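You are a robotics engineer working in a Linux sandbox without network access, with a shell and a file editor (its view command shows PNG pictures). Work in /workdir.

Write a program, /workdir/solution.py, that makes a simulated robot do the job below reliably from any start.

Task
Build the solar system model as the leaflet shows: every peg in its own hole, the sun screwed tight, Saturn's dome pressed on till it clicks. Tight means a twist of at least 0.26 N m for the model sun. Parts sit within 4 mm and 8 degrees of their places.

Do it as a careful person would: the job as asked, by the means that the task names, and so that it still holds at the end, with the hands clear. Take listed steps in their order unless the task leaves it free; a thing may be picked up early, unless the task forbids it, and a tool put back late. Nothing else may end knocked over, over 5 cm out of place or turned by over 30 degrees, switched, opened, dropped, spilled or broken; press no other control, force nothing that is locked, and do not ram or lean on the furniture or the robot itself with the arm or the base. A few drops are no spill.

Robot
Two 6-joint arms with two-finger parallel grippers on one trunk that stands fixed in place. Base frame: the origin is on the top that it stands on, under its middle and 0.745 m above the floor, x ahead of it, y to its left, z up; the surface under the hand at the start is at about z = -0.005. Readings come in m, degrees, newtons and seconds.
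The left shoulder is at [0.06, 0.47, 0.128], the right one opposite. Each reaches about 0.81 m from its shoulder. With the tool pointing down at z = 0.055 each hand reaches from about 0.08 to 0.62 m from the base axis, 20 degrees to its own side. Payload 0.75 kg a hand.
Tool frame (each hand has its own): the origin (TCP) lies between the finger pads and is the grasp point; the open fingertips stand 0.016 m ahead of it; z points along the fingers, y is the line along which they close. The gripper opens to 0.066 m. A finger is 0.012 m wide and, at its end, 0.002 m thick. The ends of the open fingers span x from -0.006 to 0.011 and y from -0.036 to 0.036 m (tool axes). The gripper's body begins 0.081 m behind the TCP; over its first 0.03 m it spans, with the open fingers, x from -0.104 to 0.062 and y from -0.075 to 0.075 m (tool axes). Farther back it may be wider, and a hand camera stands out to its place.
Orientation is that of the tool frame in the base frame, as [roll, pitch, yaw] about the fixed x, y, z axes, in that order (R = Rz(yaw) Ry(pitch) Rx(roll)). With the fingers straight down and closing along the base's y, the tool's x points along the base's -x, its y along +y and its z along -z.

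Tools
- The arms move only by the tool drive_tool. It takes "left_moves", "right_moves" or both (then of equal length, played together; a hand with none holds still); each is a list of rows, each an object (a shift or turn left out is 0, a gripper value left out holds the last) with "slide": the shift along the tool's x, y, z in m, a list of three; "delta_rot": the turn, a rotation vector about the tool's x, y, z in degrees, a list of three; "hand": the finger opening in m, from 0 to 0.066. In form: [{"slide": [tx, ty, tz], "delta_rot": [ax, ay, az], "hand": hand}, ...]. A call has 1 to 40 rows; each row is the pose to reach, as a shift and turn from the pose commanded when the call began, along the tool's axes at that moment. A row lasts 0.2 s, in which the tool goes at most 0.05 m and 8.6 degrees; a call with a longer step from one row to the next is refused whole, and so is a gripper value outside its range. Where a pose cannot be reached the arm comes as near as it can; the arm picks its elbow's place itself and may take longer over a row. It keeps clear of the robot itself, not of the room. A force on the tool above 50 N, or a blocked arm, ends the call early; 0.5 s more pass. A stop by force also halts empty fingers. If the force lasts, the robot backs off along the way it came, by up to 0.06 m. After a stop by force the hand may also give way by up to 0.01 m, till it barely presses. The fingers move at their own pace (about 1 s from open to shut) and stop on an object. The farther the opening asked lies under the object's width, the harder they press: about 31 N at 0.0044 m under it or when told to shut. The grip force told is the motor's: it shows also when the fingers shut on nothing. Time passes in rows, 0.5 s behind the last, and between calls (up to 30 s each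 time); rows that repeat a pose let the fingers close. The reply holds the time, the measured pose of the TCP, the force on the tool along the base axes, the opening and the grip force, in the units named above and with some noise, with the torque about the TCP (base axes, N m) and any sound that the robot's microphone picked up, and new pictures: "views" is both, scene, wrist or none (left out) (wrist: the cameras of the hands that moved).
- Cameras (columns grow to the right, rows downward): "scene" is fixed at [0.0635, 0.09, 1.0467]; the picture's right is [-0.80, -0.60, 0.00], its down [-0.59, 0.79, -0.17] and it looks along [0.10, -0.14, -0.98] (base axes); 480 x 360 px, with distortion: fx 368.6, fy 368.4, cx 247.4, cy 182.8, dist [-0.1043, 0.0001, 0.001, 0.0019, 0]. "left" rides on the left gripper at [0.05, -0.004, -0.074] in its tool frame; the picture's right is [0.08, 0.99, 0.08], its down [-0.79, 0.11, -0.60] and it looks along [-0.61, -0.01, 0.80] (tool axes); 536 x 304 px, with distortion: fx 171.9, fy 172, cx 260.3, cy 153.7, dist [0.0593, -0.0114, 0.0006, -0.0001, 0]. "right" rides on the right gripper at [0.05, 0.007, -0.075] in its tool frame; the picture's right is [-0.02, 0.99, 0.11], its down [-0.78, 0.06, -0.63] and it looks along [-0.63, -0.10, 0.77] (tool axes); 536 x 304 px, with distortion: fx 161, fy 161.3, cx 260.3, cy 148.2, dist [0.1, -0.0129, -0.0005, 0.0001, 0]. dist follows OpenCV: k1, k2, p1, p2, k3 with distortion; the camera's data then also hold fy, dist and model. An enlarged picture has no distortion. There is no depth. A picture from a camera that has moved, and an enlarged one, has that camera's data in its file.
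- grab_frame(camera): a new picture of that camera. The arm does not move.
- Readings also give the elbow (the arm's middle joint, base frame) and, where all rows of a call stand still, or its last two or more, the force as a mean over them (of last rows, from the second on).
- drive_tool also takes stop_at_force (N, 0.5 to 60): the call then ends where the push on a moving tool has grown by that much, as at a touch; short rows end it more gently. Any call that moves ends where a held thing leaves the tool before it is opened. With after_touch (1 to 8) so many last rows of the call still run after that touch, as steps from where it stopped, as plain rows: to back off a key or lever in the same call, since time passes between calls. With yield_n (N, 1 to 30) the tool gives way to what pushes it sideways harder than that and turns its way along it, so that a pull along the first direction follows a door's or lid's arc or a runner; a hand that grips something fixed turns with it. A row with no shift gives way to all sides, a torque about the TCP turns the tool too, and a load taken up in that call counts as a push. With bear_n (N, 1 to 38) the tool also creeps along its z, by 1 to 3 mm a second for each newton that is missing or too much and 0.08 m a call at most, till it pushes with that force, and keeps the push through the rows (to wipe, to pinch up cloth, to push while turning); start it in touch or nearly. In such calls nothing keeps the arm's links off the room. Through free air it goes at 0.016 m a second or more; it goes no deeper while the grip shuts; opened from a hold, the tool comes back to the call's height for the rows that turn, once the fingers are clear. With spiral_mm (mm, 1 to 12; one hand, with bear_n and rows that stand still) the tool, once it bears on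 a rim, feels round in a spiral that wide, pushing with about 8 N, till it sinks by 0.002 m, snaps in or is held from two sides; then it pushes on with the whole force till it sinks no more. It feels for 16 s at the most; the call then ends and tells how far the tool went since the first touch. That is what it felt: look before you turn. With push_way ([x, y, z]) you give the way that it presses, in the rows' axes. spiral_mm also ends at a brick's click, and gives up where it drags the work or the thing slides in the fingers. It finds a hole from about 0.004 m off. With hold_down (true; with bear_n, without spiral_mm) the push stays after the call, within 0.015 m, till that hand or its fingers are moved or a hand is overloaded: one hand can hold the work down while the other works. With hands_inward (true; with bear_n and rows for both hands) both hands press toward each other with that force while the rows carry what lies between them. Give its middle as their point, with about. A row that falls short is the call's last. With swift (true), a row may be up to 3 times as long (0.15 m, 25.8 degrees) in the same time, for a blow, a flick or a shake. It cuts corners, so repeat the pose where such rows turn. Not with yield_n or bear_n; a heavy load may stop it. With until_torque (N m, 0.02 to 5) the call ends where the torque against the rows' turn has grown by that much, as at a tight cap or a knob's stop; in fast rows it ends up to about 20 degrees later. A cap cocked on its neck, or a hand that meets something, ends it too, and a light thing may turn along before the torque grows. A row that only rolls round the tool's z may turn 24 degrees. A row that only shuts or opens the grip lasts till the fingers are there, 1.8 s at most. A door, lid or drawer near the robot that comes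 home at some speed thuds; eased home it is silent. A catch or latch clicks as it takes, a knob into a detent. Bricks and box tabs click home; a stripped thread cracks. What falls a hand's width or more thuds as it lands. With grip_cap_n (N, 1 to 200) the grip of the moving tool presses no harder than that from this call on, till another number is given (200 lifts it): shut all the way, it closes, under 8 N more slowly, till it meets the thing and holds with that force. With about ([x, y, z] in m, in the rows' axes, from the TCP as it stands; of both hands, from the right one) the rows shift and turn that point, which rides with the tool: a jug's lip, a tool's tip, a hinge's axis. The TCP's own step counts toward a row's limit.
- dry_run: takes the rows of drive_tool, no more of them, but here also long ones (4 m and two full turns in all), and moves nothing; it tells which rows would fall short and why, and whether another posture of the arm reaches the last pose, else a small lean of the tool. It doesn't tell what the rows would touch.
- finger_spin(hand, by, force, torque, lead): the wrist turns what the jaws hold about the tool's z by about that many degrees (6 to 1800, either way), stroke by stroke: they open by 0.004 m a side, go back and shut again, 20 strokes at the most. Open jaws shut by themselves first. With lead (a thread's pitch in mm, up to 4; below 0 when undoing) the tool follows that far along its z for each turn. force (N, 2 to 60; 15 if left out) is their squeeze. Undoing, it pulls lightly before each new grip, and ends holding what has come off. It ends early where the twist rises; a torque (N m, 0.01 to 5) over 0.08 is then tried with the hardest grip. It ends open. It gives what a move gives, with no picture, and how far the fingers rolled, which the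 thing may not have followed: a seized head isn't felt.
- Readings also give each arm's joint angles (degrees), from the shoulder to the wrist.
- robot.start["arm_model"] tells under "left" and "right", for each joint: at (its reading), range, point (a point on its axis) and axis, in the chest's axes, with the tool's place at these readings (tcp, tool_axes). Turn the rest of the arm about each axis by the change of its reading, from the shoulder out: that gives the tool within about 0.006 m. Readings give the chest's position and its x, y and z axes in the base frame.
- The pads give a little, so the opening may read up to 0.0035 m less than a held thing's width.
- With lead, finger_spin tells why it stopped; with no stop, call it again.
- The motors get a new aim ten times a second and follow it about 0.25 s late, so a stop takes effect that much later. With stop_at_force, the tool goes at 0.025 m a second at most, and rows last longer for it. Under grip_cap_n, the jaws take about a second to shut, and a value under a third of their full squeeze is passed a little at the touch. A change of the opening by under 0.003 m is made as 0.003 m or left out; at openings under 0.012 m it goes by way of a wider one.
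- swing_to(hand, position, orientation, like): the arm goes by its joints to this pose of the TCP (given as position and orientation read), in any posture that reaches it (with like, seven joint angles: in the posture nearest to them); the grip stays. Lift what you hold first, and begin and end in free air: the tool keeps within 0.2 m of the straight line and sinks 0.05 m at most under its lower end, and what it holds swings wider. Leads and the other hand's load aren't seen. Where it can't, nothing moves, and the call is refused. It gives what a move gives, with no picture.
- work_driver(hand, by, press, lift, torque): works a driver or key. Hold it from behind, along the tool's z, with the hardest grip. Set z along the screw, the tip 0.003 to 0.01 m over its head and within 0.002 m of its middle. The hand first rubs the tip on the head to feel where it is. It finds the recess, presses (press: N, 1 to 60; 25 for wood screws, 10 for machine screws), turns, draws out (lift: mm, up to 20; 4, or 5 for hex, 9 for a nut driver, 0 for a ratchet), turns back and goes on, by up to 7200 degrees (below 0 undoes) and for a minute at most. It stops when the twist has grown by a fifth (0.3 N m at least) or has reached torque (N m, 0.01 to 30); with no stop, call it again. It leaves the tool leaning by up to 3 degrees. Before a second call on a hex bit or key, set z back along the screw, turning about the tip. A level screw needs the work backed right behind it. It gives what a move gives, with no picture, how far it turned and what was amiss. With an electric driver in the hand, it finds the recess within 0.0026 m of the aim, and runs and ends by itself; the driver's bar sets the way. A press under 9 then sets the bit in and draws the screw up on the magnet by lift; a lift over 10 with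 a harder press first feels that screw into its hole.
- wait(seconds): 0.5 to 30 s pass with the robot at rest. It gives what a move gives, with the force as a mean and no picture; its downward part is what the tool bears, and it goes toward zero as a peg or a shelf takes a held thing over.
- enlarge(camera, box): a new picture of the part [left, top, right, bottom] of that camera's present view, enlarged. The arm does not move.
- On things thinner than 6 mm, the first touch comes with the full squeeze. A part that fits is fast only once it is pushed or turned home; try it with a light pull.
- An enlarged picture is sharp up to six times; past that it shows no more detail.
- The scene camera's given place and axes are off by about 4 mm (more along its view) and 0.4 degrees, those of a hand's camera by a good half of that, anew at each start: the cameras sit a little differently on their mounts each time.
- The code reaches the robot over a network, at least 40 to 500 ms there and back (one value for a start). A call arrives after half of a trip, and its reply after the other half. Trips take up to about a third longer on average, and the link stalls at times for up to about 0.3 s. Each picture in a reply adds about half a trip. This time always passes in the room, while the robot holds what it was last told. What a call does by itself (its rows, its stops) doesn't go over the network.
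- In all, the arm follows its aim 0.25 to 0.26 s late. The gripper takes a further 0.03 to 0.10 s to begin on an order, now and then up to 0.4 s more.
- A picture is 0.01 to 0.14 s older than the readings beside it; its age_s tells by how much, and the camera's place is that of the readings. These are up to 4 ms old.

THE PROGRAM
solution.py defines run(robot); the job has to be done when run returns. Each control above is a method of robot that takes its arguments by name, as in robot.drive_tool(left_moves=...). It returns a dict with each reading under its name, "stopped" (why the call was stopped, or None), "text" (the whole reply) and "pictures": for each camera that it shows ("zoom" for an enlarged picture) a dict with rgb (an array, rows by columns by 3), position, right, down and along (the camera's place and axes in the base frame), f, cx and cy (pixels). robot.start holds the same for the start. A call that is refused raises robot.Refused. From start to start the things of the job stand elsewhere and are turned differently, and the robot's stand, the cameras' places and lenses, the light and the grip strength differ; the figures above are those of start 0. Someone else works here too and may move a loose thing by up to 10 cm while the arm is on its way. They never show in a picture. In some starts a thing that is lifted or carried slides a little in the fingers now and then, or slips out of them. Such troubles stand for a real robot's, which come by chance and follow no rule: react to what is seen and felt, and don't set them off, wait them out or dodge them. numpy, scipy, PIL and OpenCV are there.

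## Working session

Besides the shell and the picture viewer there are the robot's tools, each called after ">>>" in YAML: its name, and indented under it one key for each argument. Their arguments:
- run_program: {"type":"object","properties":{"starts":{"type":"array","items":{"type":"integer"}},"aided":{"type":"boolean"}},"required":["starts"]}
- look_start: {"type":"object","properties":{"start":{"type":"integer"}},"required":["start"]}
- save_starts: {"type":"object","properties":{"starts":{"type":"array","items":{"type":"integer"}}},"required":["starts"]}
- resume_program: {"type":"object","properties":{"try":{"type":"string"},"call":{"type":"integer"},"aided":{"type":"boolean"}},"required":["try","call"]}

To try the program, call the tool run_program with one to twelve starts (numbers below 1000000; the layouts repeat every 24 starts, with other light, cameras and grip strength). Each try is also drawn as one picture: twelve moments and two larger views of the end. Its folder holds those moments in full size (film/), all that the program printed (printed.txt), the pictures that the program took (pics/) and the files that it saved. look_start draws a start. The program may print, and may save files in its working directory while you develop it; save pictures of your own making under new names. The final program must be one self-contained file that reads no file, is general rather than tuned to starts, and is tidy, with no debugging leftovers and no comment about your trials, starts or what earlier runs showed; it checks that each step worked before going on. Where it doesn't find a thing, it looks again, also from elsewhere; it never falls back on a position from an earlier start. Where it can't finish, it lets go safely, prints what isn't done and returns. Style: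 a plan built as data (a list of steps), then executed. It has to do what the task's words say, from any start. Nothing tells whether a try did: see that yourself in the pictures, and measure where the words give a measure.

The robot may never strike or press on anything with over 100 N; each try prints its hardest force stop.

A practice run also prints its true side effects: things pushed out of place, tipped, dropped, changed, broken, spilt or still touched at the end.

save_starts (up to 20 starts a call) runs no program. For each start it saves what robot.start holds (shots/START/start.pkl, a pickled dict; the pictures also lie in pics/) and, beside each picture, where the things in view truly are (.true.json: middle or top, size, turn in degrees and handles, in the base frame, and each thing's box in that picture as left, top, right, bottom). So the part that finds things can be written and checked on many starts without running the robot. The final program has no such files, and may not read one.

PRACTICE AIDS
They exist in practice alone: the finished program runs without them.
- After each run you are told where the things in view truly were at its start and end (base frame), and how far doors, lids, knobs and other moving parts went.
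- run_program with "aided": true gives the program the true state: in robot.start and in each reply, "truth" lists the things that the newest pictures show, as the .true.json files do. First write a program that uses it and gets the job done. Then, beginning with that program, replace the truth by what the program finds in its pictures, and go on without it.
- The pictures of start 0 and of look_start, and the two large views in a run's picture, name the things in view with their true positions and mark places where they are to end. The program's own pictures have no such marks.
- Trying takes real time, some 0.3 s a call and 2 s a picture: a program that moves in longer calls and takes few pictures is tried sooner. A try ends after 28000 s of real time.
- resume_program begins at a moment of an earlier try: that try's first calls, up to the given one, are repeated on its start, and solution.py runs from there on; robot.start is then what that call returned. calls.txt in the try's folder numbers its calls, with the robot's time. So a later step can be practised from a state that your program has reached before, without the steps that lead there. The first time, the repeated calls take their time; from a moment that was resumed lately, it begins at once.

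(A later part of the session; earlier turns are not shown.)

View /tmp/m.png

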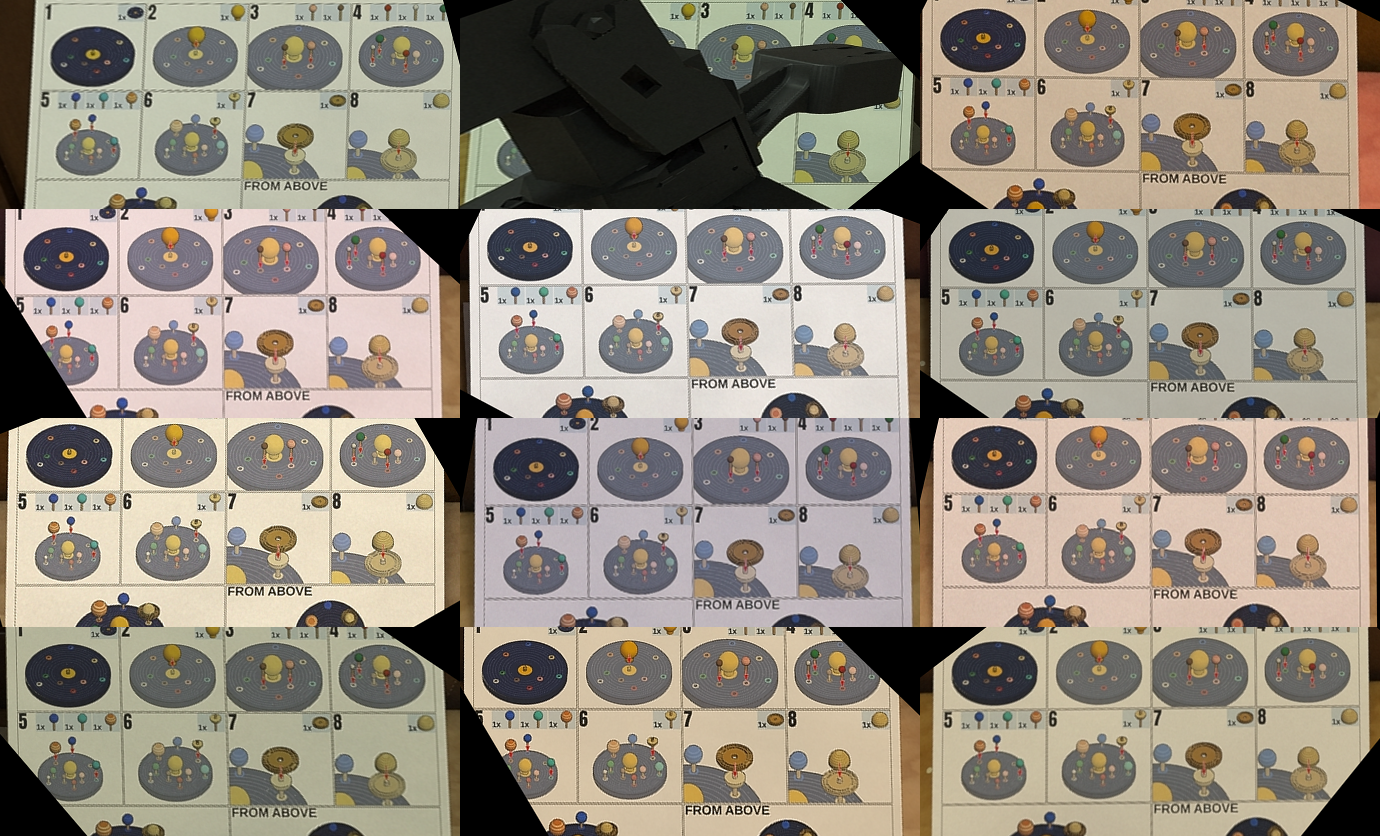

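```bash
cd /workdir && ls && cat src/10_kit.py && cat src/20_view.py
```

```text
dev
exp
mont.py
pics
runs
shots
solution.py
src
start0
summ.py
tile.py
"""Build the solar system model with two arms and their hand cameras.

The printed orbit disc is the reference for everything: each picture of it locates the
camera, and those pictures calibrate both arms.  The loose parts are found by their outlines
in many pictures.  PLAN lists the leaflet's steps; each one is carried out, checked by
camera or by feel, and tried again if need be.  Lengths are in metres, angles in radians.
"""
import itertools
from collections import namedtuple

import cv2
import numpy as np
from numpy.linalg import norm
from scipy.optimize import linear_sum_assignment
from scipy.spatial.transform import Rotation

DEG = np.pi / 180
UP = np.array([0., 0., 1.])


# ------------------------------------------------------------------ geometry

def unit(v):
    return v / (norm(v, axis=-1, keepdims=True) + 1e-12)


def dot(a, b):
    return np.sum(a * b, axis=-1)


def flat(v):
    return v * [1, 1, 0]


def angle_between(a, b):
    return np.arccos(np.clip(dot(unit(a), unit(b)), -1, 1))


def polar(radius, degrees):
    return radius * np.array([np.cos(degrees * DEG), np.sin(degrees * DEG), 0.])


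def circle(n):
    """n unit vectors round the z axis."""
    a = np.arange(n) * 2 * np.pi / n
    return np.stack([np.cos(a), np.sin(a), 0 * a], -1)


def turn(axis, angle):
    """Rotation matrices about coordinate axis 0, 1 or 2."""
    angle = np.asarray(angle, float)
    i, j = (axis + 1) % 3, (axis + 2) % 3
    R = np.zeros(angle.shape + (3, 3))
    R[..., axis, axis] = 1
    R[..., i, i] = R[..., j, j] = np.cos(angle)
    R[..., j, i], R[..., i, j] = np.sin(angle), -np.sin(angle)
    return R


def rot(vector):
    return Rotation.from_rotvec(vector).as_matrix()


def rotvec(R):
    return Rotation.from_matrix(R).as_rotvec()


def inv(R):
    return np.swapaxes(R, -1, -2)


def tip_over(a, b):
    """The smallest rotation that takes direction a to direction b."""
    return rot(unit(np.cross(a, b)) * angle_between(a, b)[..., None])


def tool_axes(heading, tilt=0.):
    """The fingers point down, then lean by tilt toward heading, where the camera looks."""
    return turn(2, heading) @ turn(1, np.pi - np.asarray(tilt))


def robust_step(J, error, prior, floor, start):
    """Solve J x = error, ignoring outliers; prior is each unknown's expected size."""
    x, scale = np.zeros(J.shape[1]), start
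    for _ in range(10):
        left = error - J @ x
        scale = max(floor, min(scale, 3 * np.median(abs(left))))
        weighted = J.T / (1 + (left / scale) ** 2) ** 2
        H = weighted @ J + np.diag((floor / np.asarray(prior)) ** 2)
        x = np.linalg.solve(H, weighted @ error)
    return x, error - J @ x, H


# ------------------------------------------------------------------ the kit
# Its proportions; the common scale is measured.  Places are in the disc's frame: the origin
# is the middle of its face and the lettering reads along x.

DISC_RADIUS, DISC_THICK, BOARD_THICK = .12, .02, .006
ORBITS = [.0459, .0549, .06395, .07395, .083, .091, .09905, .106]
SPOT_RADIUS, MARK_RADIUS, HOLE_RADIUS = .0202, .0082, .0039
HOLES = {'mercury': polar(.046, 250), 'venus': polar(.055, 330), 'earth': polar(.064, 200),
         'mars': polar(.074, 290), 'jupiter': polar(.0832, 140), 'bowl': polar(.091, 45),
         'uranus': polar(.099, 355), 'neptune': polar(.1061, 95), 'moon': polar(.0931, 218.95)}


# ------------------------------------------------------------------ pictures

def sample(image, uv):
    uv = np.asarray(uv, 'f4')
    return cv2.remap(image, uv[..., 0], uv[..., 1], cv2.INTER_LINEAR,
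                     borderMode=cv2.BORDER_REPLICATE)


def peak(response):
    """Each row's highest point: its index, its place in -1..1 and whether it lies inside."""
    n = response.shape[1]
    top = response.argmax(1)
    i, rows = np.clip(top, 1, n - 2), np.arange(len(top))
    a, b, c = response[rows, i - 1], response[rows, i], response[rows, i + 1]
    fine = i + np.clip((a - c) / (2 * (a - 2 * b + c) - 1e-9), -1, 1)
    return (rows, i), 2 * fine / (n - 1) - 1, top == i


def camera_pose(picture):
    axes = np.array([picture['right'], picture['down'], picture['along']]).T
    return np.array(picture['position'], float), rot(rotvec(axes))


class View:
    """An enlarged picture, with its camera's place C and axes M."""

    def __init__(self, picture, arm):
        self.rgb, self.f = picture['rgb'], picture['f']
        self.middle = np.array([picture['cx'], picture['cy']])
        self.size = np.array(self.rgb.shape[1::-1])
        self.arm, self.opening = arm, arm.opening
        C, M = camera_pose(picture)
        R = M @ arm.mount[1].T
        self.joints = arm.joints(C - R @ arm.mount[0], R)
        self.place()

    def place(self):
        self.C, self.M = self.arm.camera(self.joints)

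    def pixel(self, X):
        d = (X - self.C) @ self.M
        return self.middle + self.f * d[..., :2] / np.maximum(d[..., 2:], 1e-3)

    def ray(self, uv):
        d = (uv - self.middle) / self.f
        return unit(np.concatenate([d, np.ones_like(d[..., :1])], -1) @ self.M.T)

    def inside(self, uv, margin=3):
        return ((uv > margin) & (uv < self.size - 1 - margin)).all(-1)

    def pose_jacobian(self, X):
        d = (X - self.C) @ self.M
        x, y, z = d[:, 0] / d[:, 2], d[:, 1] / d[:, 2], d[:, 2]
        return self.f * np.stack([np.c_[-1 / z, 0 * z, x / z, x * y, -1 - x * x, y],
                                  np.c_[0 * z, -1 / z, y / z, 1 + y * y, -x * y, -x]], 1)

    def nudge(self, step):
        self.C, self.M = self.C + self.M @ step[:3], self.M @ rot(step[3:6])


# ------------------------------------------------------------------ the orbit disc

def find_marks(view, centre, half):
    """Dark holes inside bright rings on the level of centre: their places and pixels."""
    steps = np.arange(-half, half, .001)
    grid = centre + np.stack(np.meshgrid(steps, steps, [0.]), -1)[:, :, 0]
    uv = view.pixel(grid)
    light = cv2.GaussianBlur(np.log(sample(view.rgb.max(2), uv) + np.float32(12)), (0, 0), .8)

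    def around(mm):
        shifts = np.round(mm * circle(12)[:, :2]).astype(int)
        return np.sort([np.roll(light, s, (0, 1)) for s in shifts], 0)

    ring = around(6)
    score = np.minimum(ring[0] - light, 2 * (ring[6] - around(11)[6])) * view.inside(uv)
    tops = (score == cv2.dilate(score, np.ones((11, 11)))) & (score > .25)
    best = np.argsort(-score[tops])[:16]
    return grid[tops][best], uv[tops][best]


def match_marks(points, known=None):
    """Lay the hole pattern on the points: matched indices, complex turn and origin."""
    model = np.array([complex(*h[:2]) for h in HOLES.values()])
    seen = points[:, 0] + 1j * points[:, 1]
    best, result = 4.6 if known is None else 2.7, None
    for i, j in itertools.combinations(range(len(seen)), 2):
        turns = (seen[j] - seen[i]) / (model - model[:, None] + 1e-9)
        likely = abs(abs(turns) - 1) < .25 if known is None else abs(turns - known) < .25
        for a, b in zip(*np.nonzero(likely)):
            origin = seen[i] - turns[a, b] * model[a]
            gaps = abs((origin + turns[a, b] * model)[:, None] - seen)
            fits = np.maximum(0, 1 - (gaps.min(1) / .009) ** 2)
            if fits.sum() > best:
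                best, result = fits.sum(), (fits > 0, gaps.argmin(1)[fits > 0], turns[a, b], origin)
    return result


def disc_lines():
    """Points on the disc's print, their normals, and the step there (0 for a bright line)."""
    circles = [(0, r, int(r * 1500), 0) for r in ORBITS] + [(0, SPOT_RADIUS, 40, -1)]
    for hole in HOLES.values():
        circles += [(hole, MARK_RADIUS, 24, -1), (hole, HOLE_RADIUS, 12, 1)]
    rows = [(c + r * circle(n), circle(n), np.full(n, step)) for c, r, n, step in circles]
    return [np.concatenate(column) for column in zip(*rows)]


class Disc:
    """The disc's pose and the kit's scale."""
    LINES = disc_lines()

    def __init__(self, origin, yaw, scale):
        self.origin, self.yaw, self.scale = origin, yaw, scale

    @classmethod
    def find(cls, view, centre):
        match = match_marks(find_marks(view, centre, .3)[0])
        if match is None:
            return None
        origin = np.array([match[3].real, match[3].imag, centre[2]])
        return cls(origin, np.angle(match[2]), .96)

    def world(self, local):
        return self.origin + self.scale * np.asarray(local) @ turn(2, self.yaw).T

    def local(self, X):
        return (X - self.origin) @ turn(2, self.yaw) / self.scale

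    def snap(self, view):
        """Roughly place a camera whose pose is far off, by the ringed holes."""
        points, uv = find_marks(view, self.origin, .24)
        match = match_marks(points, self.scale * np.exp(1j * self.yaw)) or match_marks(points)
        if match is None:
            return False
        X, uv = self.world(list(HOLES.values()))[match[0]], uv[match[1]]
        back = turn(2, self.yaw - np.angle(match[2]))
        view.C = self.origin + back @ (view.C - [match[3].real, match[3].imag, self.origin[2]])
        view.M = back @ view.M
        for _ in range(8):
            J = view.pose_jacobian(X).reshape(-1, 6)
            damping = np.diag([1e5] * 3 + [1e3] * 3)
            view.nudge(np.linalg.solve(J.T @ J + damping, J.T @ (uv - view.pixel(X)).ravel()))
        return True

    def track(self, view):
        """Place the camera exactly by the print.  Gives the pose's covariance, or None."""
        points, normals, step = self.LINES
        X, outward = self.world(points), normals @ turn(2, self.yaw).T
        image = cv2.GaussianBlur(view.rgb.max(2).astype('f4'), (0, 0), .7)
        for reach in (.003, .002, .0012, .001):
            uv = view.pixel(X)
            n = unit(view.pixel(X + 1e-4 * np.cross(UP, outward)) - uv)[:, ::-1] * [1, -1]
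            zoom = dot(view.pixel(X + 1e-4 * outward) - uv, n) / 1e-4
            n, zoom = n * np.sign(zoom)[:, None], abs(zoom)
            span, gap = np.clip(zoom * reach, 1.2, 20), np.clip(zoom * .0008, 1.5, 8)[:, None]
            offsets = np.linspace(-1, 1, 21) * span[:, None]
            a, b, c, d, e = [sample(image, uv[:, None] + (offsets + o)[..., None] * n[:, None])
                             for o in (-gap, -.8, 0, .8, gap)]
            edge = step[:, None] * (d - b)
            at, place, ok = peak(np.where(step[:, None] == 0, c - (a + e) / 2, edge))
            ok &= view.inside(uv, 4) & (zoom > 450) & ((X - view.C) @ view.M[:, 2] > .02)
            ok &= np.where(step == 0, (c - np.maximum(a, e))[at] > 3, edge[at] > 9)
            if ok.sum() < 100:
                return None
            J = np.einsum('nij,ni->nj', view.pose_jacobian(X[ok]), n[ok])
            x, left, H = robust_step(np.c_[J, step[ok] == -1, step[ok] == 1], (place * span)[ok],
                                     [.015] * 3 + [.05] * 3 + [.15] * 2, .15, np.median(span))
            view.nudge(x)
        good = abs(left) < np.maximum(.5, .0002 * zoom[ok])
        if good.sum() < 150 or good.mean() < .65 or (good & (step[ok] != 0)).sum() < 30:
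            return None
        return np.linalg.inv(H)[:6, :6] * .6 ** 2
```

```bash
cd /workdir && cat src/30_arm.py && cat exp/e4.py && cat dev/mk.sh dev/harness.py dev/replay.py dev/plot.py
```

```text
# ------------------------------------------------------------------ the arms

OPEN = .066
SAFE_HEIGHT = .16
JOINT_AXES = [2, 1, 1, 2, 1, 2]
JOINT_LIMITS = np.array([[-170, 170], [-85, 78], [22, 160], [-100, 100], [20, 120], [-165, 165]]) * DEG
# Expected size of an arm's errors: joint zeros, camera shift and turn, base shift and
# tilt, lengths of upper arm and forearm.
ERROR_SIZES = np.r_[.03, .02, .02, .08, .05, .04, [.0025] * 3, [.004] * 3,
                    [.008] * 3, .006, .006, .0015, .0015]
NO_ERROR = 0 * ERROR_SIZES


class Arm:
    """One arm.  Poses are true ones unless they are called read or aim."""

    def __init__(self, robot, side):
        self.robot, self.side, self.reply = robot, side, robot.start
        model = robot.start['arm_model'][side]
        chest = np.array(robot.start['chest position'])
        points, tcp = np.array(model['point']) + chest, np.array(model['tcp']) + chest
        self.shoulder = points[1]
        self.links = norm([points[3] - points[1], points[5] - points[3], tcp - points[5]], axis=1)
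        self.lens = robot.start['pictures'][side]
        C, M = camera_pose(self.lens)
        R = rot(rotvec(np.array(model['tool_axes']).T))
        self.mount = R.T @ (C - self.read()[0]), R.T @ M
        self.error = NO_ERROR
        self.aim = self.read()
        self.opening = OPEN
        self.sounds = []

    # -- kinematics

    def base(self, error):
        return self.shoulder + error[12:15], turn(0, error[15]) @ turn(1, error[16])

    def forward(self, q, error=NO_ERROR):
        p, R = self.base(error)
        upper, fore, hand = self.links + np.r_[error[17:], 0]
        for i, length in enumerate([0, upper, fore, 0, 0, hand]):
            R = R @ turn(JOINT_AXES[i], q[..., i] + error[i])
            p = p + length * R[..., 2]
        return p, R

    def joints(self, p, R, error=NO_ERROR):
        origin, B = self.base(error)
        upper, fore, hand = self.links + np.r_[error[17:], 0]
        x, y, z = np.moveaxis((p - hand * R[..., 2] - origin) @ B, -1, 0)
        waist = np.arctan2(y, x)
        elbow = np.arccos(np.clip((x * x + y * y + z * z - upper ** 2 - fore ** 2)
                                  / (2 * upper * fore), -1, 1))
        lift = np.arctan2(np.hypot(x, y), z) - np.arctan2(fore * np.sin(elbow),
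                                                          upper + fore * np.cos(elbow))
        W = inv(B @ turn(2, waist) @ turn(1, lift + elbow)) @ R
        return np.stack([waist, lift, elbow, np.arctan2(W[..., 1, 2], W[..., 0, 2]),
                         np.arccos(np.clip(W[..., 2, 2], -1, 1)),
                         np.arctan2(W[..., 2, 1], -W[..., 2, 0])], -1) - error[:6]

    def camera(self, q, error=None):
        error = self.error if error is None else error
        p, R = self.forward(q, error)
        return p + R @ (self.mount[0] + error[6:9]), R @ rot(error[9:12]) @ self.mount[1]

    def leeway(self, p, R):
        """How far the joints stay from their limits at these poses."""
        q = self.joints(p, R, self.error)
        return np.minimum(q - JOINT_LIMITS[:, 0], JOINT_LIMITS[:, 1] - q).min(-1)

    # -- readings

    def reading(self, name):
        return self.reply[f'{self.side}_{name}']

    def read(self):
        R = Rotation.from_euler('xyz', self.reading('orientation'), degrees=True).as_matrix()
        return np.array(self.reading('position')), R

    def pose(self):
        return self.forward(self.joints(*self.read()), self.error)

    # -- camera

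    def enlarge(self, box):
        reply = self.robot.enlarge(camera=self.side, box=[int(round(b)) for b in box])
        return View(reply['pictures']['zoom'], self)

    def look(self, points=None):
        """The sharpest picture that holds those of the points which the camera can see."""
        lens = self.lens
        size = np.array(lens['rgb'].shape[1::-1])
        if points is None:
            return self.enlarge([0, 0, *size])
        C, M = self.camera(self.joints(*self.read()))
        d = (points - C) @ M
        xy = np.clip(d[:, :2] / np.maximum(d[:, 2:], .01), -1.8, 1.8)
        r2 = dot(xy, xy)[:, None]
        uv = lens['f'] * xy * (1 + lens['dist'][0] * r2 + lens['dist'][1] * r2 ** 2)
        uv = np.clip(uv + [lens['cx'], lens['cy']], 0, size)
        half = size * np.clip((np.ptp(uv, axis=0) / size).max(), 1 / 5, 1) / 2
        middle = np.clip((uv.min(0) + uv.max(0)) / 2, half, size - half)
        return self.enlarge([*(middle - half), *(middle + half)])

    def scan(self):
        """Overlapping enlarged pictures of all that shows above and between the fingers."""
        size = np.array(self.lens['rgb'].shape[1::-1])
        corners = [(x, y) for y in (0, .29) for x in (0, .3, .6)] + [(.3, .58)]
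        return [self.enlarge([*(size * c), *(size * np.add(c, .4))]) for c in corners]

    # -- motion

    def call(self, name, **arguments):
        self.reply = getattr(self.robot, name)(**arguments)
        return self.reply

    def drive(self, aims, opening=None, **options):
        """Send the motors through these poses, a row each."""
        for first in range(0, len(aims), 40):
            p0, R0 = self.aim
            rows = [{'slide': (R0.T @ (p - p0)).tolist(),
                     'delta_rot': (rotvec(R0.T @ R) / DEG).tolist()}
                    for p, R in aims[first:first + 40]]
            if opening is not None:
                self.opening = rows[0]['hand'] = float(np.clip(opening, 0, OPEN))
            self.call('drive_tool', **{self.side + '_moves': rows}, **options)
            self.aim = aims[first:first + 40][-1]
            if self.reply['stopped'] or 'bear_n' in options:
                self.aim = self.read()
                break
        return self.reply

    def shift(self, step, twist=(0, 0, 0), pace=.02, **options):
        """Move the aim straight by a step and a rotation vector, both in the base frame."""
        p, R = self.aim
        n = int(max(norm(step) / pace, norm(twist) / (6 * DEG))) + 1
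        aims = [(p + t * np.asarray(step), rot(t * np.asarray(twist)) @ R)
                for t in np.arange(1, n + 1) / n]
        return self.drive(aims, **options)

    def follow(self, path, pace=.035, **options):
        """Drive along a finely drawn path of true poses, easing in and out."""
        p, R = self.forward(self.joints(*path, self.error))
        fade = np.clip(1 - np.arange(len(p)) / (len(p) / 2), 0, 1)[:, None]
        p = p + fade * (self.aim[0] - p[0])
        R = rot(fade * rotvec(self.aim[1] @ R[0].T)) @ R
        cost = np.maximum(norm(np.diff(p, axis=0), axis=1) / pace,
                          norm(rotvec(inv(R[:-1]) @ R[1:]), axis=1) / (7.5 * DEG))
        gone = np.r_[0, np.cumsum(cost + 1e-9)]
        rows = np.r_[.5, np.ones(int(gone[-1])), .5].cumsum()
        q = self.joints(p, R)
        q = np.stack([np.interp(rows / rows[-1] * gone[-1], gone, j) for j in q.T], -1)
        return self.drive(list(zip(*self.forward(q))), **options)

    def arc(self, poses, n=40):
        """A path through these poses that swings about the shoulder."""
        keys = []
        for p, R in poses:
            wrist = p - self.links[2] * R[:, 2] - self.shoulder
            azimuth = np.arctan2(wrist[1], wrist[0])
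            R = tool_axes(azimuth).T @ R
            lean = tip_over(UP, R[:, 2])
            keys.append([azimuth, *(turn(2, -azimuth) @ (p - self.shoulder)), *rotvec(lean),
                         rotvec(lean.T @ R)[2]])
        k = np.concatenate([np.linspace(a, b, n) for a, b in zip(keys, keys[1:])])
        p = self.shoulder + np.einsum('nij,nj->ni', turn(2, k[:, 0]), k[:, 1:4])
        return p, tool_axes(k[:, 0]) @ rot(k[:, 4:7]) @ turn(2, k[:, 7])


class Calibration:
    """Fits both arms' errors and the kit's scale to the pictures of the disc."""

    def __init__(self, arms, disc):
        self.arms, self.disc = arms, disc
        self.sights = {arm: [] for arm in arms}
        self.usual = np.r_[disc.scale, NO_ERROR, NO_ERROR]
        self.sizes = np.r_[.04, ERROR_SIZES, ERROR_SIZES]
        self.state = 0 * self.sizes

    def add(self, view, covariance):
        floor = np.diag([.0002] * 3 + [.0006] * 3) ** 2
        weight = np.linalg.inv(np.linalg.cholesky(covariance + floor))
        offset = (view.C - self.disc.origin) / self.disc.scale
        self.sights[view.arm].append((view.joints, self.disc.origin, offset, view.M, weight))
        self.solve()

    def misfit(self, state, data):
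        x, out = self.usual + state * self.sizes, []
        for arm, error in zip(self.arms, np.split(x[1:], 2)):
            if data[arm]:
                q, origin, offset, M, weight = data[arm]
                C, axes = arm.camera(q, error)
                shift = np.einsum('ni,nij->nj', C - origin - x[0] * offset, M)
                D = inv(M) @ axes
                twist = (D - inv(D))[:, [2, 0, 1], [1, 2, 0]] / 2
                out.append(np.einsum('nij,nj->ni', weight, np.c_[shift, twist]))
        return np.concatenate(out)

    def solve(self):
        data = {arm: [np.array(c) for c in zip(*rows)] for arm, rows in self.sights.items()}
        eye = np.eye(len(self.state))
        for k in range(8):
            r = self.misfit(self.state, data)
            J = np.array([(self.misfit(self.state + 1e-4 * e, data) - r).ravel() / 1e-4 for e in eye])
            weighted = J / np.repeat(1 + (k > 1) * dot(r, r) / 30, 6)
            step = np.linalg.solve(weighted @ J.T + eye, weighted @ r.ravel() + self.state)
            self.state -= step
            if k > 1 and abs(step).max() < .01:
                break
        x = self.usual + self.state * self.sizes
        self.disc.scale = x[0]
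        for arm, error in zip(self.arms, np.split(x[1:], 2)):
            arm.error = error
SURVEY=[(.29,.05,.20,-20,0),(.19,.02,.15,10,20),(.21,.05,.18,-160,5),(.14,.2,.18,-70,15),(.12,.3,.2,10,0),(.24,.42,.20,-120,0),(.27,.42,.19,0,5),(.42,.42,.19,-70,0),(.33,.24,.18,0,10),(.37,.2,.17,-110,15)]
def go(a,p,R):
    a.follow(a.arc([a.pose(),(np.array(p),R)]),pace=.045)
def run(robot):
    arms=[Arm(robot,'left'),Arm(robot,'right')]
    for a,sg in zip(arms,(1,-1)): go(a,[.28,.45*sg,.22],tool_axes(0.))
    t=robot.truth.get('leaflet'); p=robot.start['pictures']['scene']
    if t:
        d=np.array(t['centre'])-p['position']; z=d@p['along']; u=p['cx']+p['f']*d@p['right']/z; v=p['cy']+p['f']*d@p['down']/z; w=.22*p['f']/z
        robot.enlarge(camera='scene',box=[int(max(0,u-w)),int(max(0,v-w*.7)),int(min(480,u+w)),int(min(360,v+w*.7))])
    disc=None; robot.views=[]
    for a,sg in zip(arms,(1,-1)):
        for k,(x,y,z,h,t) in enumerate(SURVEY):
            go(a,[x,y*sg,z],tool_axes(h*sg*DEG,t*DEG))
            vs=a.scan(); robot.views+=vs
            if disc is None:
                disc=Disc.find(a.look(np.array([.31,0,.02])+circle(8)*[.15,.24,0]),np.array([.31,0,.02]))
                if disc is None: dbg('no disc'); continue
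                cal=Calibration(arms,disc); robot.cal=cal
            v=a.look(disc.world(.115*circle(12))); C,M=v.C,v.M
            cov=disc.track(v) if disc.snap(v) else None
            if cov is None:
                v.place(); cov=disc.track(v) if k>3 else None; dbg('no snap')
            if cov is not None:
                cal.add(v,cov); dbg(a.side,k,'pred err',((v.C-C)*1000).round(1),(rotvec(v.M@M.T)/DEG).round(2),round(disc.scale,4))
        go(a,[.28,.45*sg,.22],tool_axes(0.))
    dbg(disc.origin,disc.yaw/DEG,disc.scale*.24,robot.truth['disc'])
#!/bin/sh
cd /workdir; cat src/*.py "$@" dev/harness.py > solution.py; python3 -c "import ast;ast.parse(open('solution.py').read())"


# ---- development harness (not part of the final program)
import pickle as _pk, time as _time, traceback as _tb, os as _os
np.set_printoptions(precision=4, suppress=True, linewidth=200)
class Rec:
    def __init__(s, robot):
        s.r = robot; s.start = robot.start; s.Refused = robot.Refused; s.truth = {}; s.n = 0
        s.log = [('start', {}, s.strip(robot.start))]; s.tr(robot.start); s.t = 0; s.w0 = _time.time()
        s.out = open('dbg.txt', 'w')
    def tr(s, r):
        for t in r.get('truth') or []: s.truth[t['name'].split()[-1]] = t
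    def strip(s, r):
        r = dict(r); r['pictures'] = {k: {a: b for a, b in v.items() if a != 'rgb'} for k, v in r.get('pictures', {}).items()}; return r
    def __getattr__(s, name):
        if name.startswith('__'): raise AttributeError(name)
        def f(**kw):
            try: r = getattr(s.r, name)(**kw)
            except s.Refused as e:
                s.log.append((name, kw, {'refused': str(e)})); dbg('REFUSED', name, e); raise
            s.n += 1; s.log.append((name, kw, s.strip(r))); s.tr(r); s.t = r.get('time_s', s.t)
            if name != 'enlarge':
                x = [l for l in r['text'].split('\n') if l and not l.startswith(('time_s', 'left_', 'right_', 'chest', 'left joints allow', 'right joints allow'))]
                if x or r['stopped']: dbg('   >>', name, r['stopped'], '|', ' | '.join(x))
            return r
        return f
REC = None
def dbg(*a):
    if REC is None: return print(*a)
    print(f'[{REC.n} z{sum(l[0]=="enlarge" for l in REC.log)} {REC.t:.0f}s w{_time.time()-REC.w0:.0f}]', *a, file=REC.out, flush=True)
_main = run
def run(robot):
    global REC
    REC = Rec(robot)
    try: _main(REC)
    except Exception:
        dbg(_tb.format_exc()); print('CRASH', _tb.format_exc()[-400:])
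    finally:
        dbg('end'); _pk.dump(REC.log, open('log.pkl', 'wb'))
import pickle,glob,cv2,numpy as np,sys,types
np.set_printoptions(precision=4,suppress=True,linewidth=200)
def load_src(extra=()):
    m=types.ModuleType('sol'); sys.modules['sol']=m; m.dbg=print
    for f in sorted(glob.glob('/workdir/src/*.py'))+list(extra): exec(compile(open(f).read(),f,'exec'),m.__dict__)
    return m
class End(BaseException): pass
def zooms(run): return sorted(glob.glob(run+'/pics/*zoom.png'),key=lambda f:int(f.split('/')[-1].split('_')[0]))
class Replay:
    class Refused(Exception): pass
    def __init__(s,run,stop=10**9):
        s.log=pickle.load(open(run+'/log.pkl','rb')); s.i=0; s.stop=stop; s.truth={}
        s.files=dict(zip([i for i,l in enumerate(s.log) if l[0]=='enlarge' and 'refused' not in l[2]],zooms(run)))
        s.start=s.log[0][2]; s.tr(s.start)
        for c,p in s.start['pictures'].items(): p['rgb']=np.zeros((360,480,3) if c=='scene' else (304,536,3),'u1')
    def tr(s,r):
        for t in r.get('truth') or []: s.truth[t['name'].split()[-1]]=t
    def __getattr__(s,name):
        if name.startswith('__'): raise AttributeError(name)
        def f(**kw):
            s.i+=1
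            if s.i>=len(s.log) or s.i>s.stop or s.log[s.i][0]!=name: raise End(s.i,name)
            r=s.log[s.i][2]
            if 'refused' in r: raise s.Refused(r['refused'])
            s.tr(r)
            if name=='enlarge':
                r=dict(r); r['pictures']={'zoom':dict(r['pictures']['zoom'],rgb=cv2.imread(s.files[s.i])[:,:,::-1].copy())}
            return r
        return f
import numpy as np,cv2
COL=[(200,0,0),(0,150,0),(0,0,220),(0,150,200),(200,0,200),(0,0,0),(150,150,0),(120,120,120)]
def panel(series,title='',w=520,h=300,line=True):
    im=np.full((h,w,3),255,np.uint8)
    xs=np.concatenate([s[0] for s in series]);ys=np.concatenate([s[1] for s in series])
    x0,x1,y0,y1=np.nanmin(xs),np.nanmax(xs),np.nanmin(ys),np.nanmax(ys)
    f=lambda x,y:(int(50+(x-x0)/(x1-x0+1e-12)*(w-60)),int(h-20-(y-y0)/(y1-y0+1e-12)*(h-40)))
    for t in np.linspace(0,1,5):
        y=y0+t*(y1-y0);x=x0+t*(x1-x0)
        cv2.line(im,f(x0,y),f(x1,y),(225,)*3);cv2.line(im,f(x,y0),f(x,y1),(225,)*3)
        cv2.putText(im,'%.3g'%y,(2,f(x0,y)[1]+4),0,.38,(0,0,0));cv2.putText(im,'%.3g'%x,(f(x,y0)[0]-20,h-5),0,.38,(0,0,0))
    for k,(x,y) in enumerate(series):
        P=[f(a,b) for a,b in zip(x,y) if np.isfinite(a+b)]
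        for p in P: cv2.circle(im,p,2,COL[k%8],-1)
        if line: cv2.polylines(im,[np.array(P)],False,COL[k%8],1,cv2.LINE_AA)
    cv2.putText(im,title,(60,13),0,.45,(0,0,0)); return im
def grid(ims,cols,f='/tmp/m.png'):
    ims=list(ims)
    H=max(i.shape[0] for i in ims);W=max(i.shape[1] for i in ims)
    ims=[np.pad(i,((0,H-i.shape[0]),(0,W-i.shape[1]),(0,0))) for i in ims]
    while len(ims)%cols: ims.append(ims[0]*0)
    cv2.imwrite(f,np.vstack([np.hstack(ims[i:i+cols]) for i in range(0,len(ims),cols)]))
```

```bash
cd /workdir && ls runs dev exp && ls runs/009_start50 runs/009_start50/pics | head -30 && python3 -c "
import json
t=json.load(open('shots/0/pics/000_scene.true.json'))
print(json.dumps(t)[:5000])"
```

```text
dev:
harness.py
mk.sh
plot.py
replay.py

exp:
an1.py
an2.py
an3.py
an4.py
an5.py
base.py
e1.py
e2.py
e3.py
e4.py
kin.py
plot.py
vis.py

runs:
002_start1
004_start1
005_start1
006_start1
006_start26
007_start1
008_start14
008_start25
009_start50
009_start52
009_start53
009_start54
009_start55
009_start56
009_start57
009_start59
009_start60
009_start67
009_start68
009_start69
runs/009_start50:
calls.txt
dbg.txt
film
film.png
log.pkl
pics
printed.txt
solution.py

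runs/009_start50/pics:
000_left.json
000_left.png
000_right.json
000_right.png
000_scene.json
000_scene.png
004_zoom.json
004_zoom.png
006_zoom.json
006_zoom.png
007_zoom.json
007_zoom.png
008_zoom.json
008_zoom.png
010_zoom.json
010_zoom.png
011_zoom.json
011_zoom.png
012_zoom.json
{"time_s": 0.0, "things": [{"name": "model mercury", "centre": [0.19, -0.337, 0.026], "size": [0.015, 0.015, 0.05], "yaw": 104.0, "tilt": 0, "foot_top_z": [0.001, 0.051], "box": [299, 100, 305, 109]}, {"name": "model venus", "centre": [0.37, 0.319, 0.022], "size": [0.021, 0.021, 0.054], "yaw": -45.0, "tilt": 0, "foot_top_z": [-0.005, 0.049], "box": [105, 244, 115, 253]}, {"name": "model earth", "centre": [0.111, -0.192, 0.023], "size": [0.023, 0.023, 0.056], "yaw": -79.0, "tilt": 0, "foot_top_z": [-0.005, 0.051], "box": [291, 155, 299, 163]}, {"name": "model mars", "centre": [0.457, 0.118, 0.021], "size": [0.018, 0.018, 0.052], "yaw": 122.0, "tilt": 0, "foot_top_z": [-0.005, 0.047]}, {"name": "model jupiter", "centre": [0.338, 0.204, 0.035], "size": [0.04, 0.04, 0.069], "yaw": 69.0, "tilt": 0, "foot_top_z": [0.001, 0.07], "box": [143, 214, 150, 229]}, {"name": "saturn bowl", "centre": [0.307, -0.221, 0.03], "size": [0.032, 0.032, 0.058], "yaw": -39.0, "tilt": 0, "foot_top_z": [0.001, 0.058], "box": [240, 105, 251, 117]}, {"name": "model uranus", "centre": [0.175, 0.168, 0.025], "size": [0.028, 0.028, 0.06], "yaw": -103.0, "tilt": 0, "foot_top_z": [-0.005, 0.055], "box": [192, 243, 203, 254]}, {"name": "model neptune", "centre": [0.438, 0.28, 0.025], "size": [0.027, 0.027, 0.06], "yaw": 164.0, "tilt": 0, "foot_top_z": [-0.005, 0.055], "box": [93, 218, 106, 228]}, {"name": "model moon", "centre": [0.186, 0.279, 0.019], "size": [0.013, 0.013, 0.048], "yaw": -118.0, "tilt": 0, "foot_top_z": [-0.005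, 0.043], "box": [166, 276, 174, 282]}, {"name": "saturn ring", "centre": [0.301, -0.314, 0.014], "size": [0.053, 0.053, 0.004], "yaw": 70.0, "tilt": 0, "foot_top_z": [0.012, 0.016], "box": [256, 83, 275, 100]}, {"name": "model sun", "centre": [0.386, -0.261, 0.03], "size": [0.047, 0.047, 0.057], "yaw": 131.0, "tilt": 0, "foot_top_z": [0.001, 0.058], "box": [225, 78, 240, 94]}, {"name": "saturn dome", "centre": [0.381, -0.316, 0.024], "size": [0.031, 0.032, 0.02], "yaw": -91.0, "tilt": 0, "foot_top_z": [0.014, 0.034], "box": [239, 71, 250, 82]}, {"name": "orbit disc", "centre": [0.312, -0.06, 0.016], "size": [0.226, 0.226, 0.03], "yaw": -91.0, "tilt": 0, "foot_top_z": [0.001, 0.031], "box": [171, 117, 249, 195]}, {"name": "cream work board", "centre": [0.312, -0.06, 0.007], "size": [0.622, 0.264, 0.025], "yaw": -91.0, "tilt": 0, "foot_top_z": [-0.005, 0.02], "box": [110, 60, 308, 269]}, {"name": "solar system leaflet", "centre": [0.581, -0.066, 0.128], "size": [0.42, 0.193, 0.265], "yaw": -91.0, "tilt": 0, "foot_top_z": [-0.005, 0.26], "box": [37, -12, 211, 174]}, {"name": "pink t-shirt", "centre": [0.331, -0.535, 0.027], "corners": [[0.378, -0.438, -0.003], [0.231, -0.604, -0.001], [0.278, -0.635, -0.001], [0.45, -0.491, 0.003]], "top_z": 0.106, "own_corners": [[0.334, -0.614, -0.003], [0.327, -0.542, -0.004], [0.431, -0.488, -0.004], [0.253, -0.588, -0.004]], "lies_open": 0.2, "neck": [0.356, -0.452, 0.0], "box": [264, 13, 338, 61]}]}
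```

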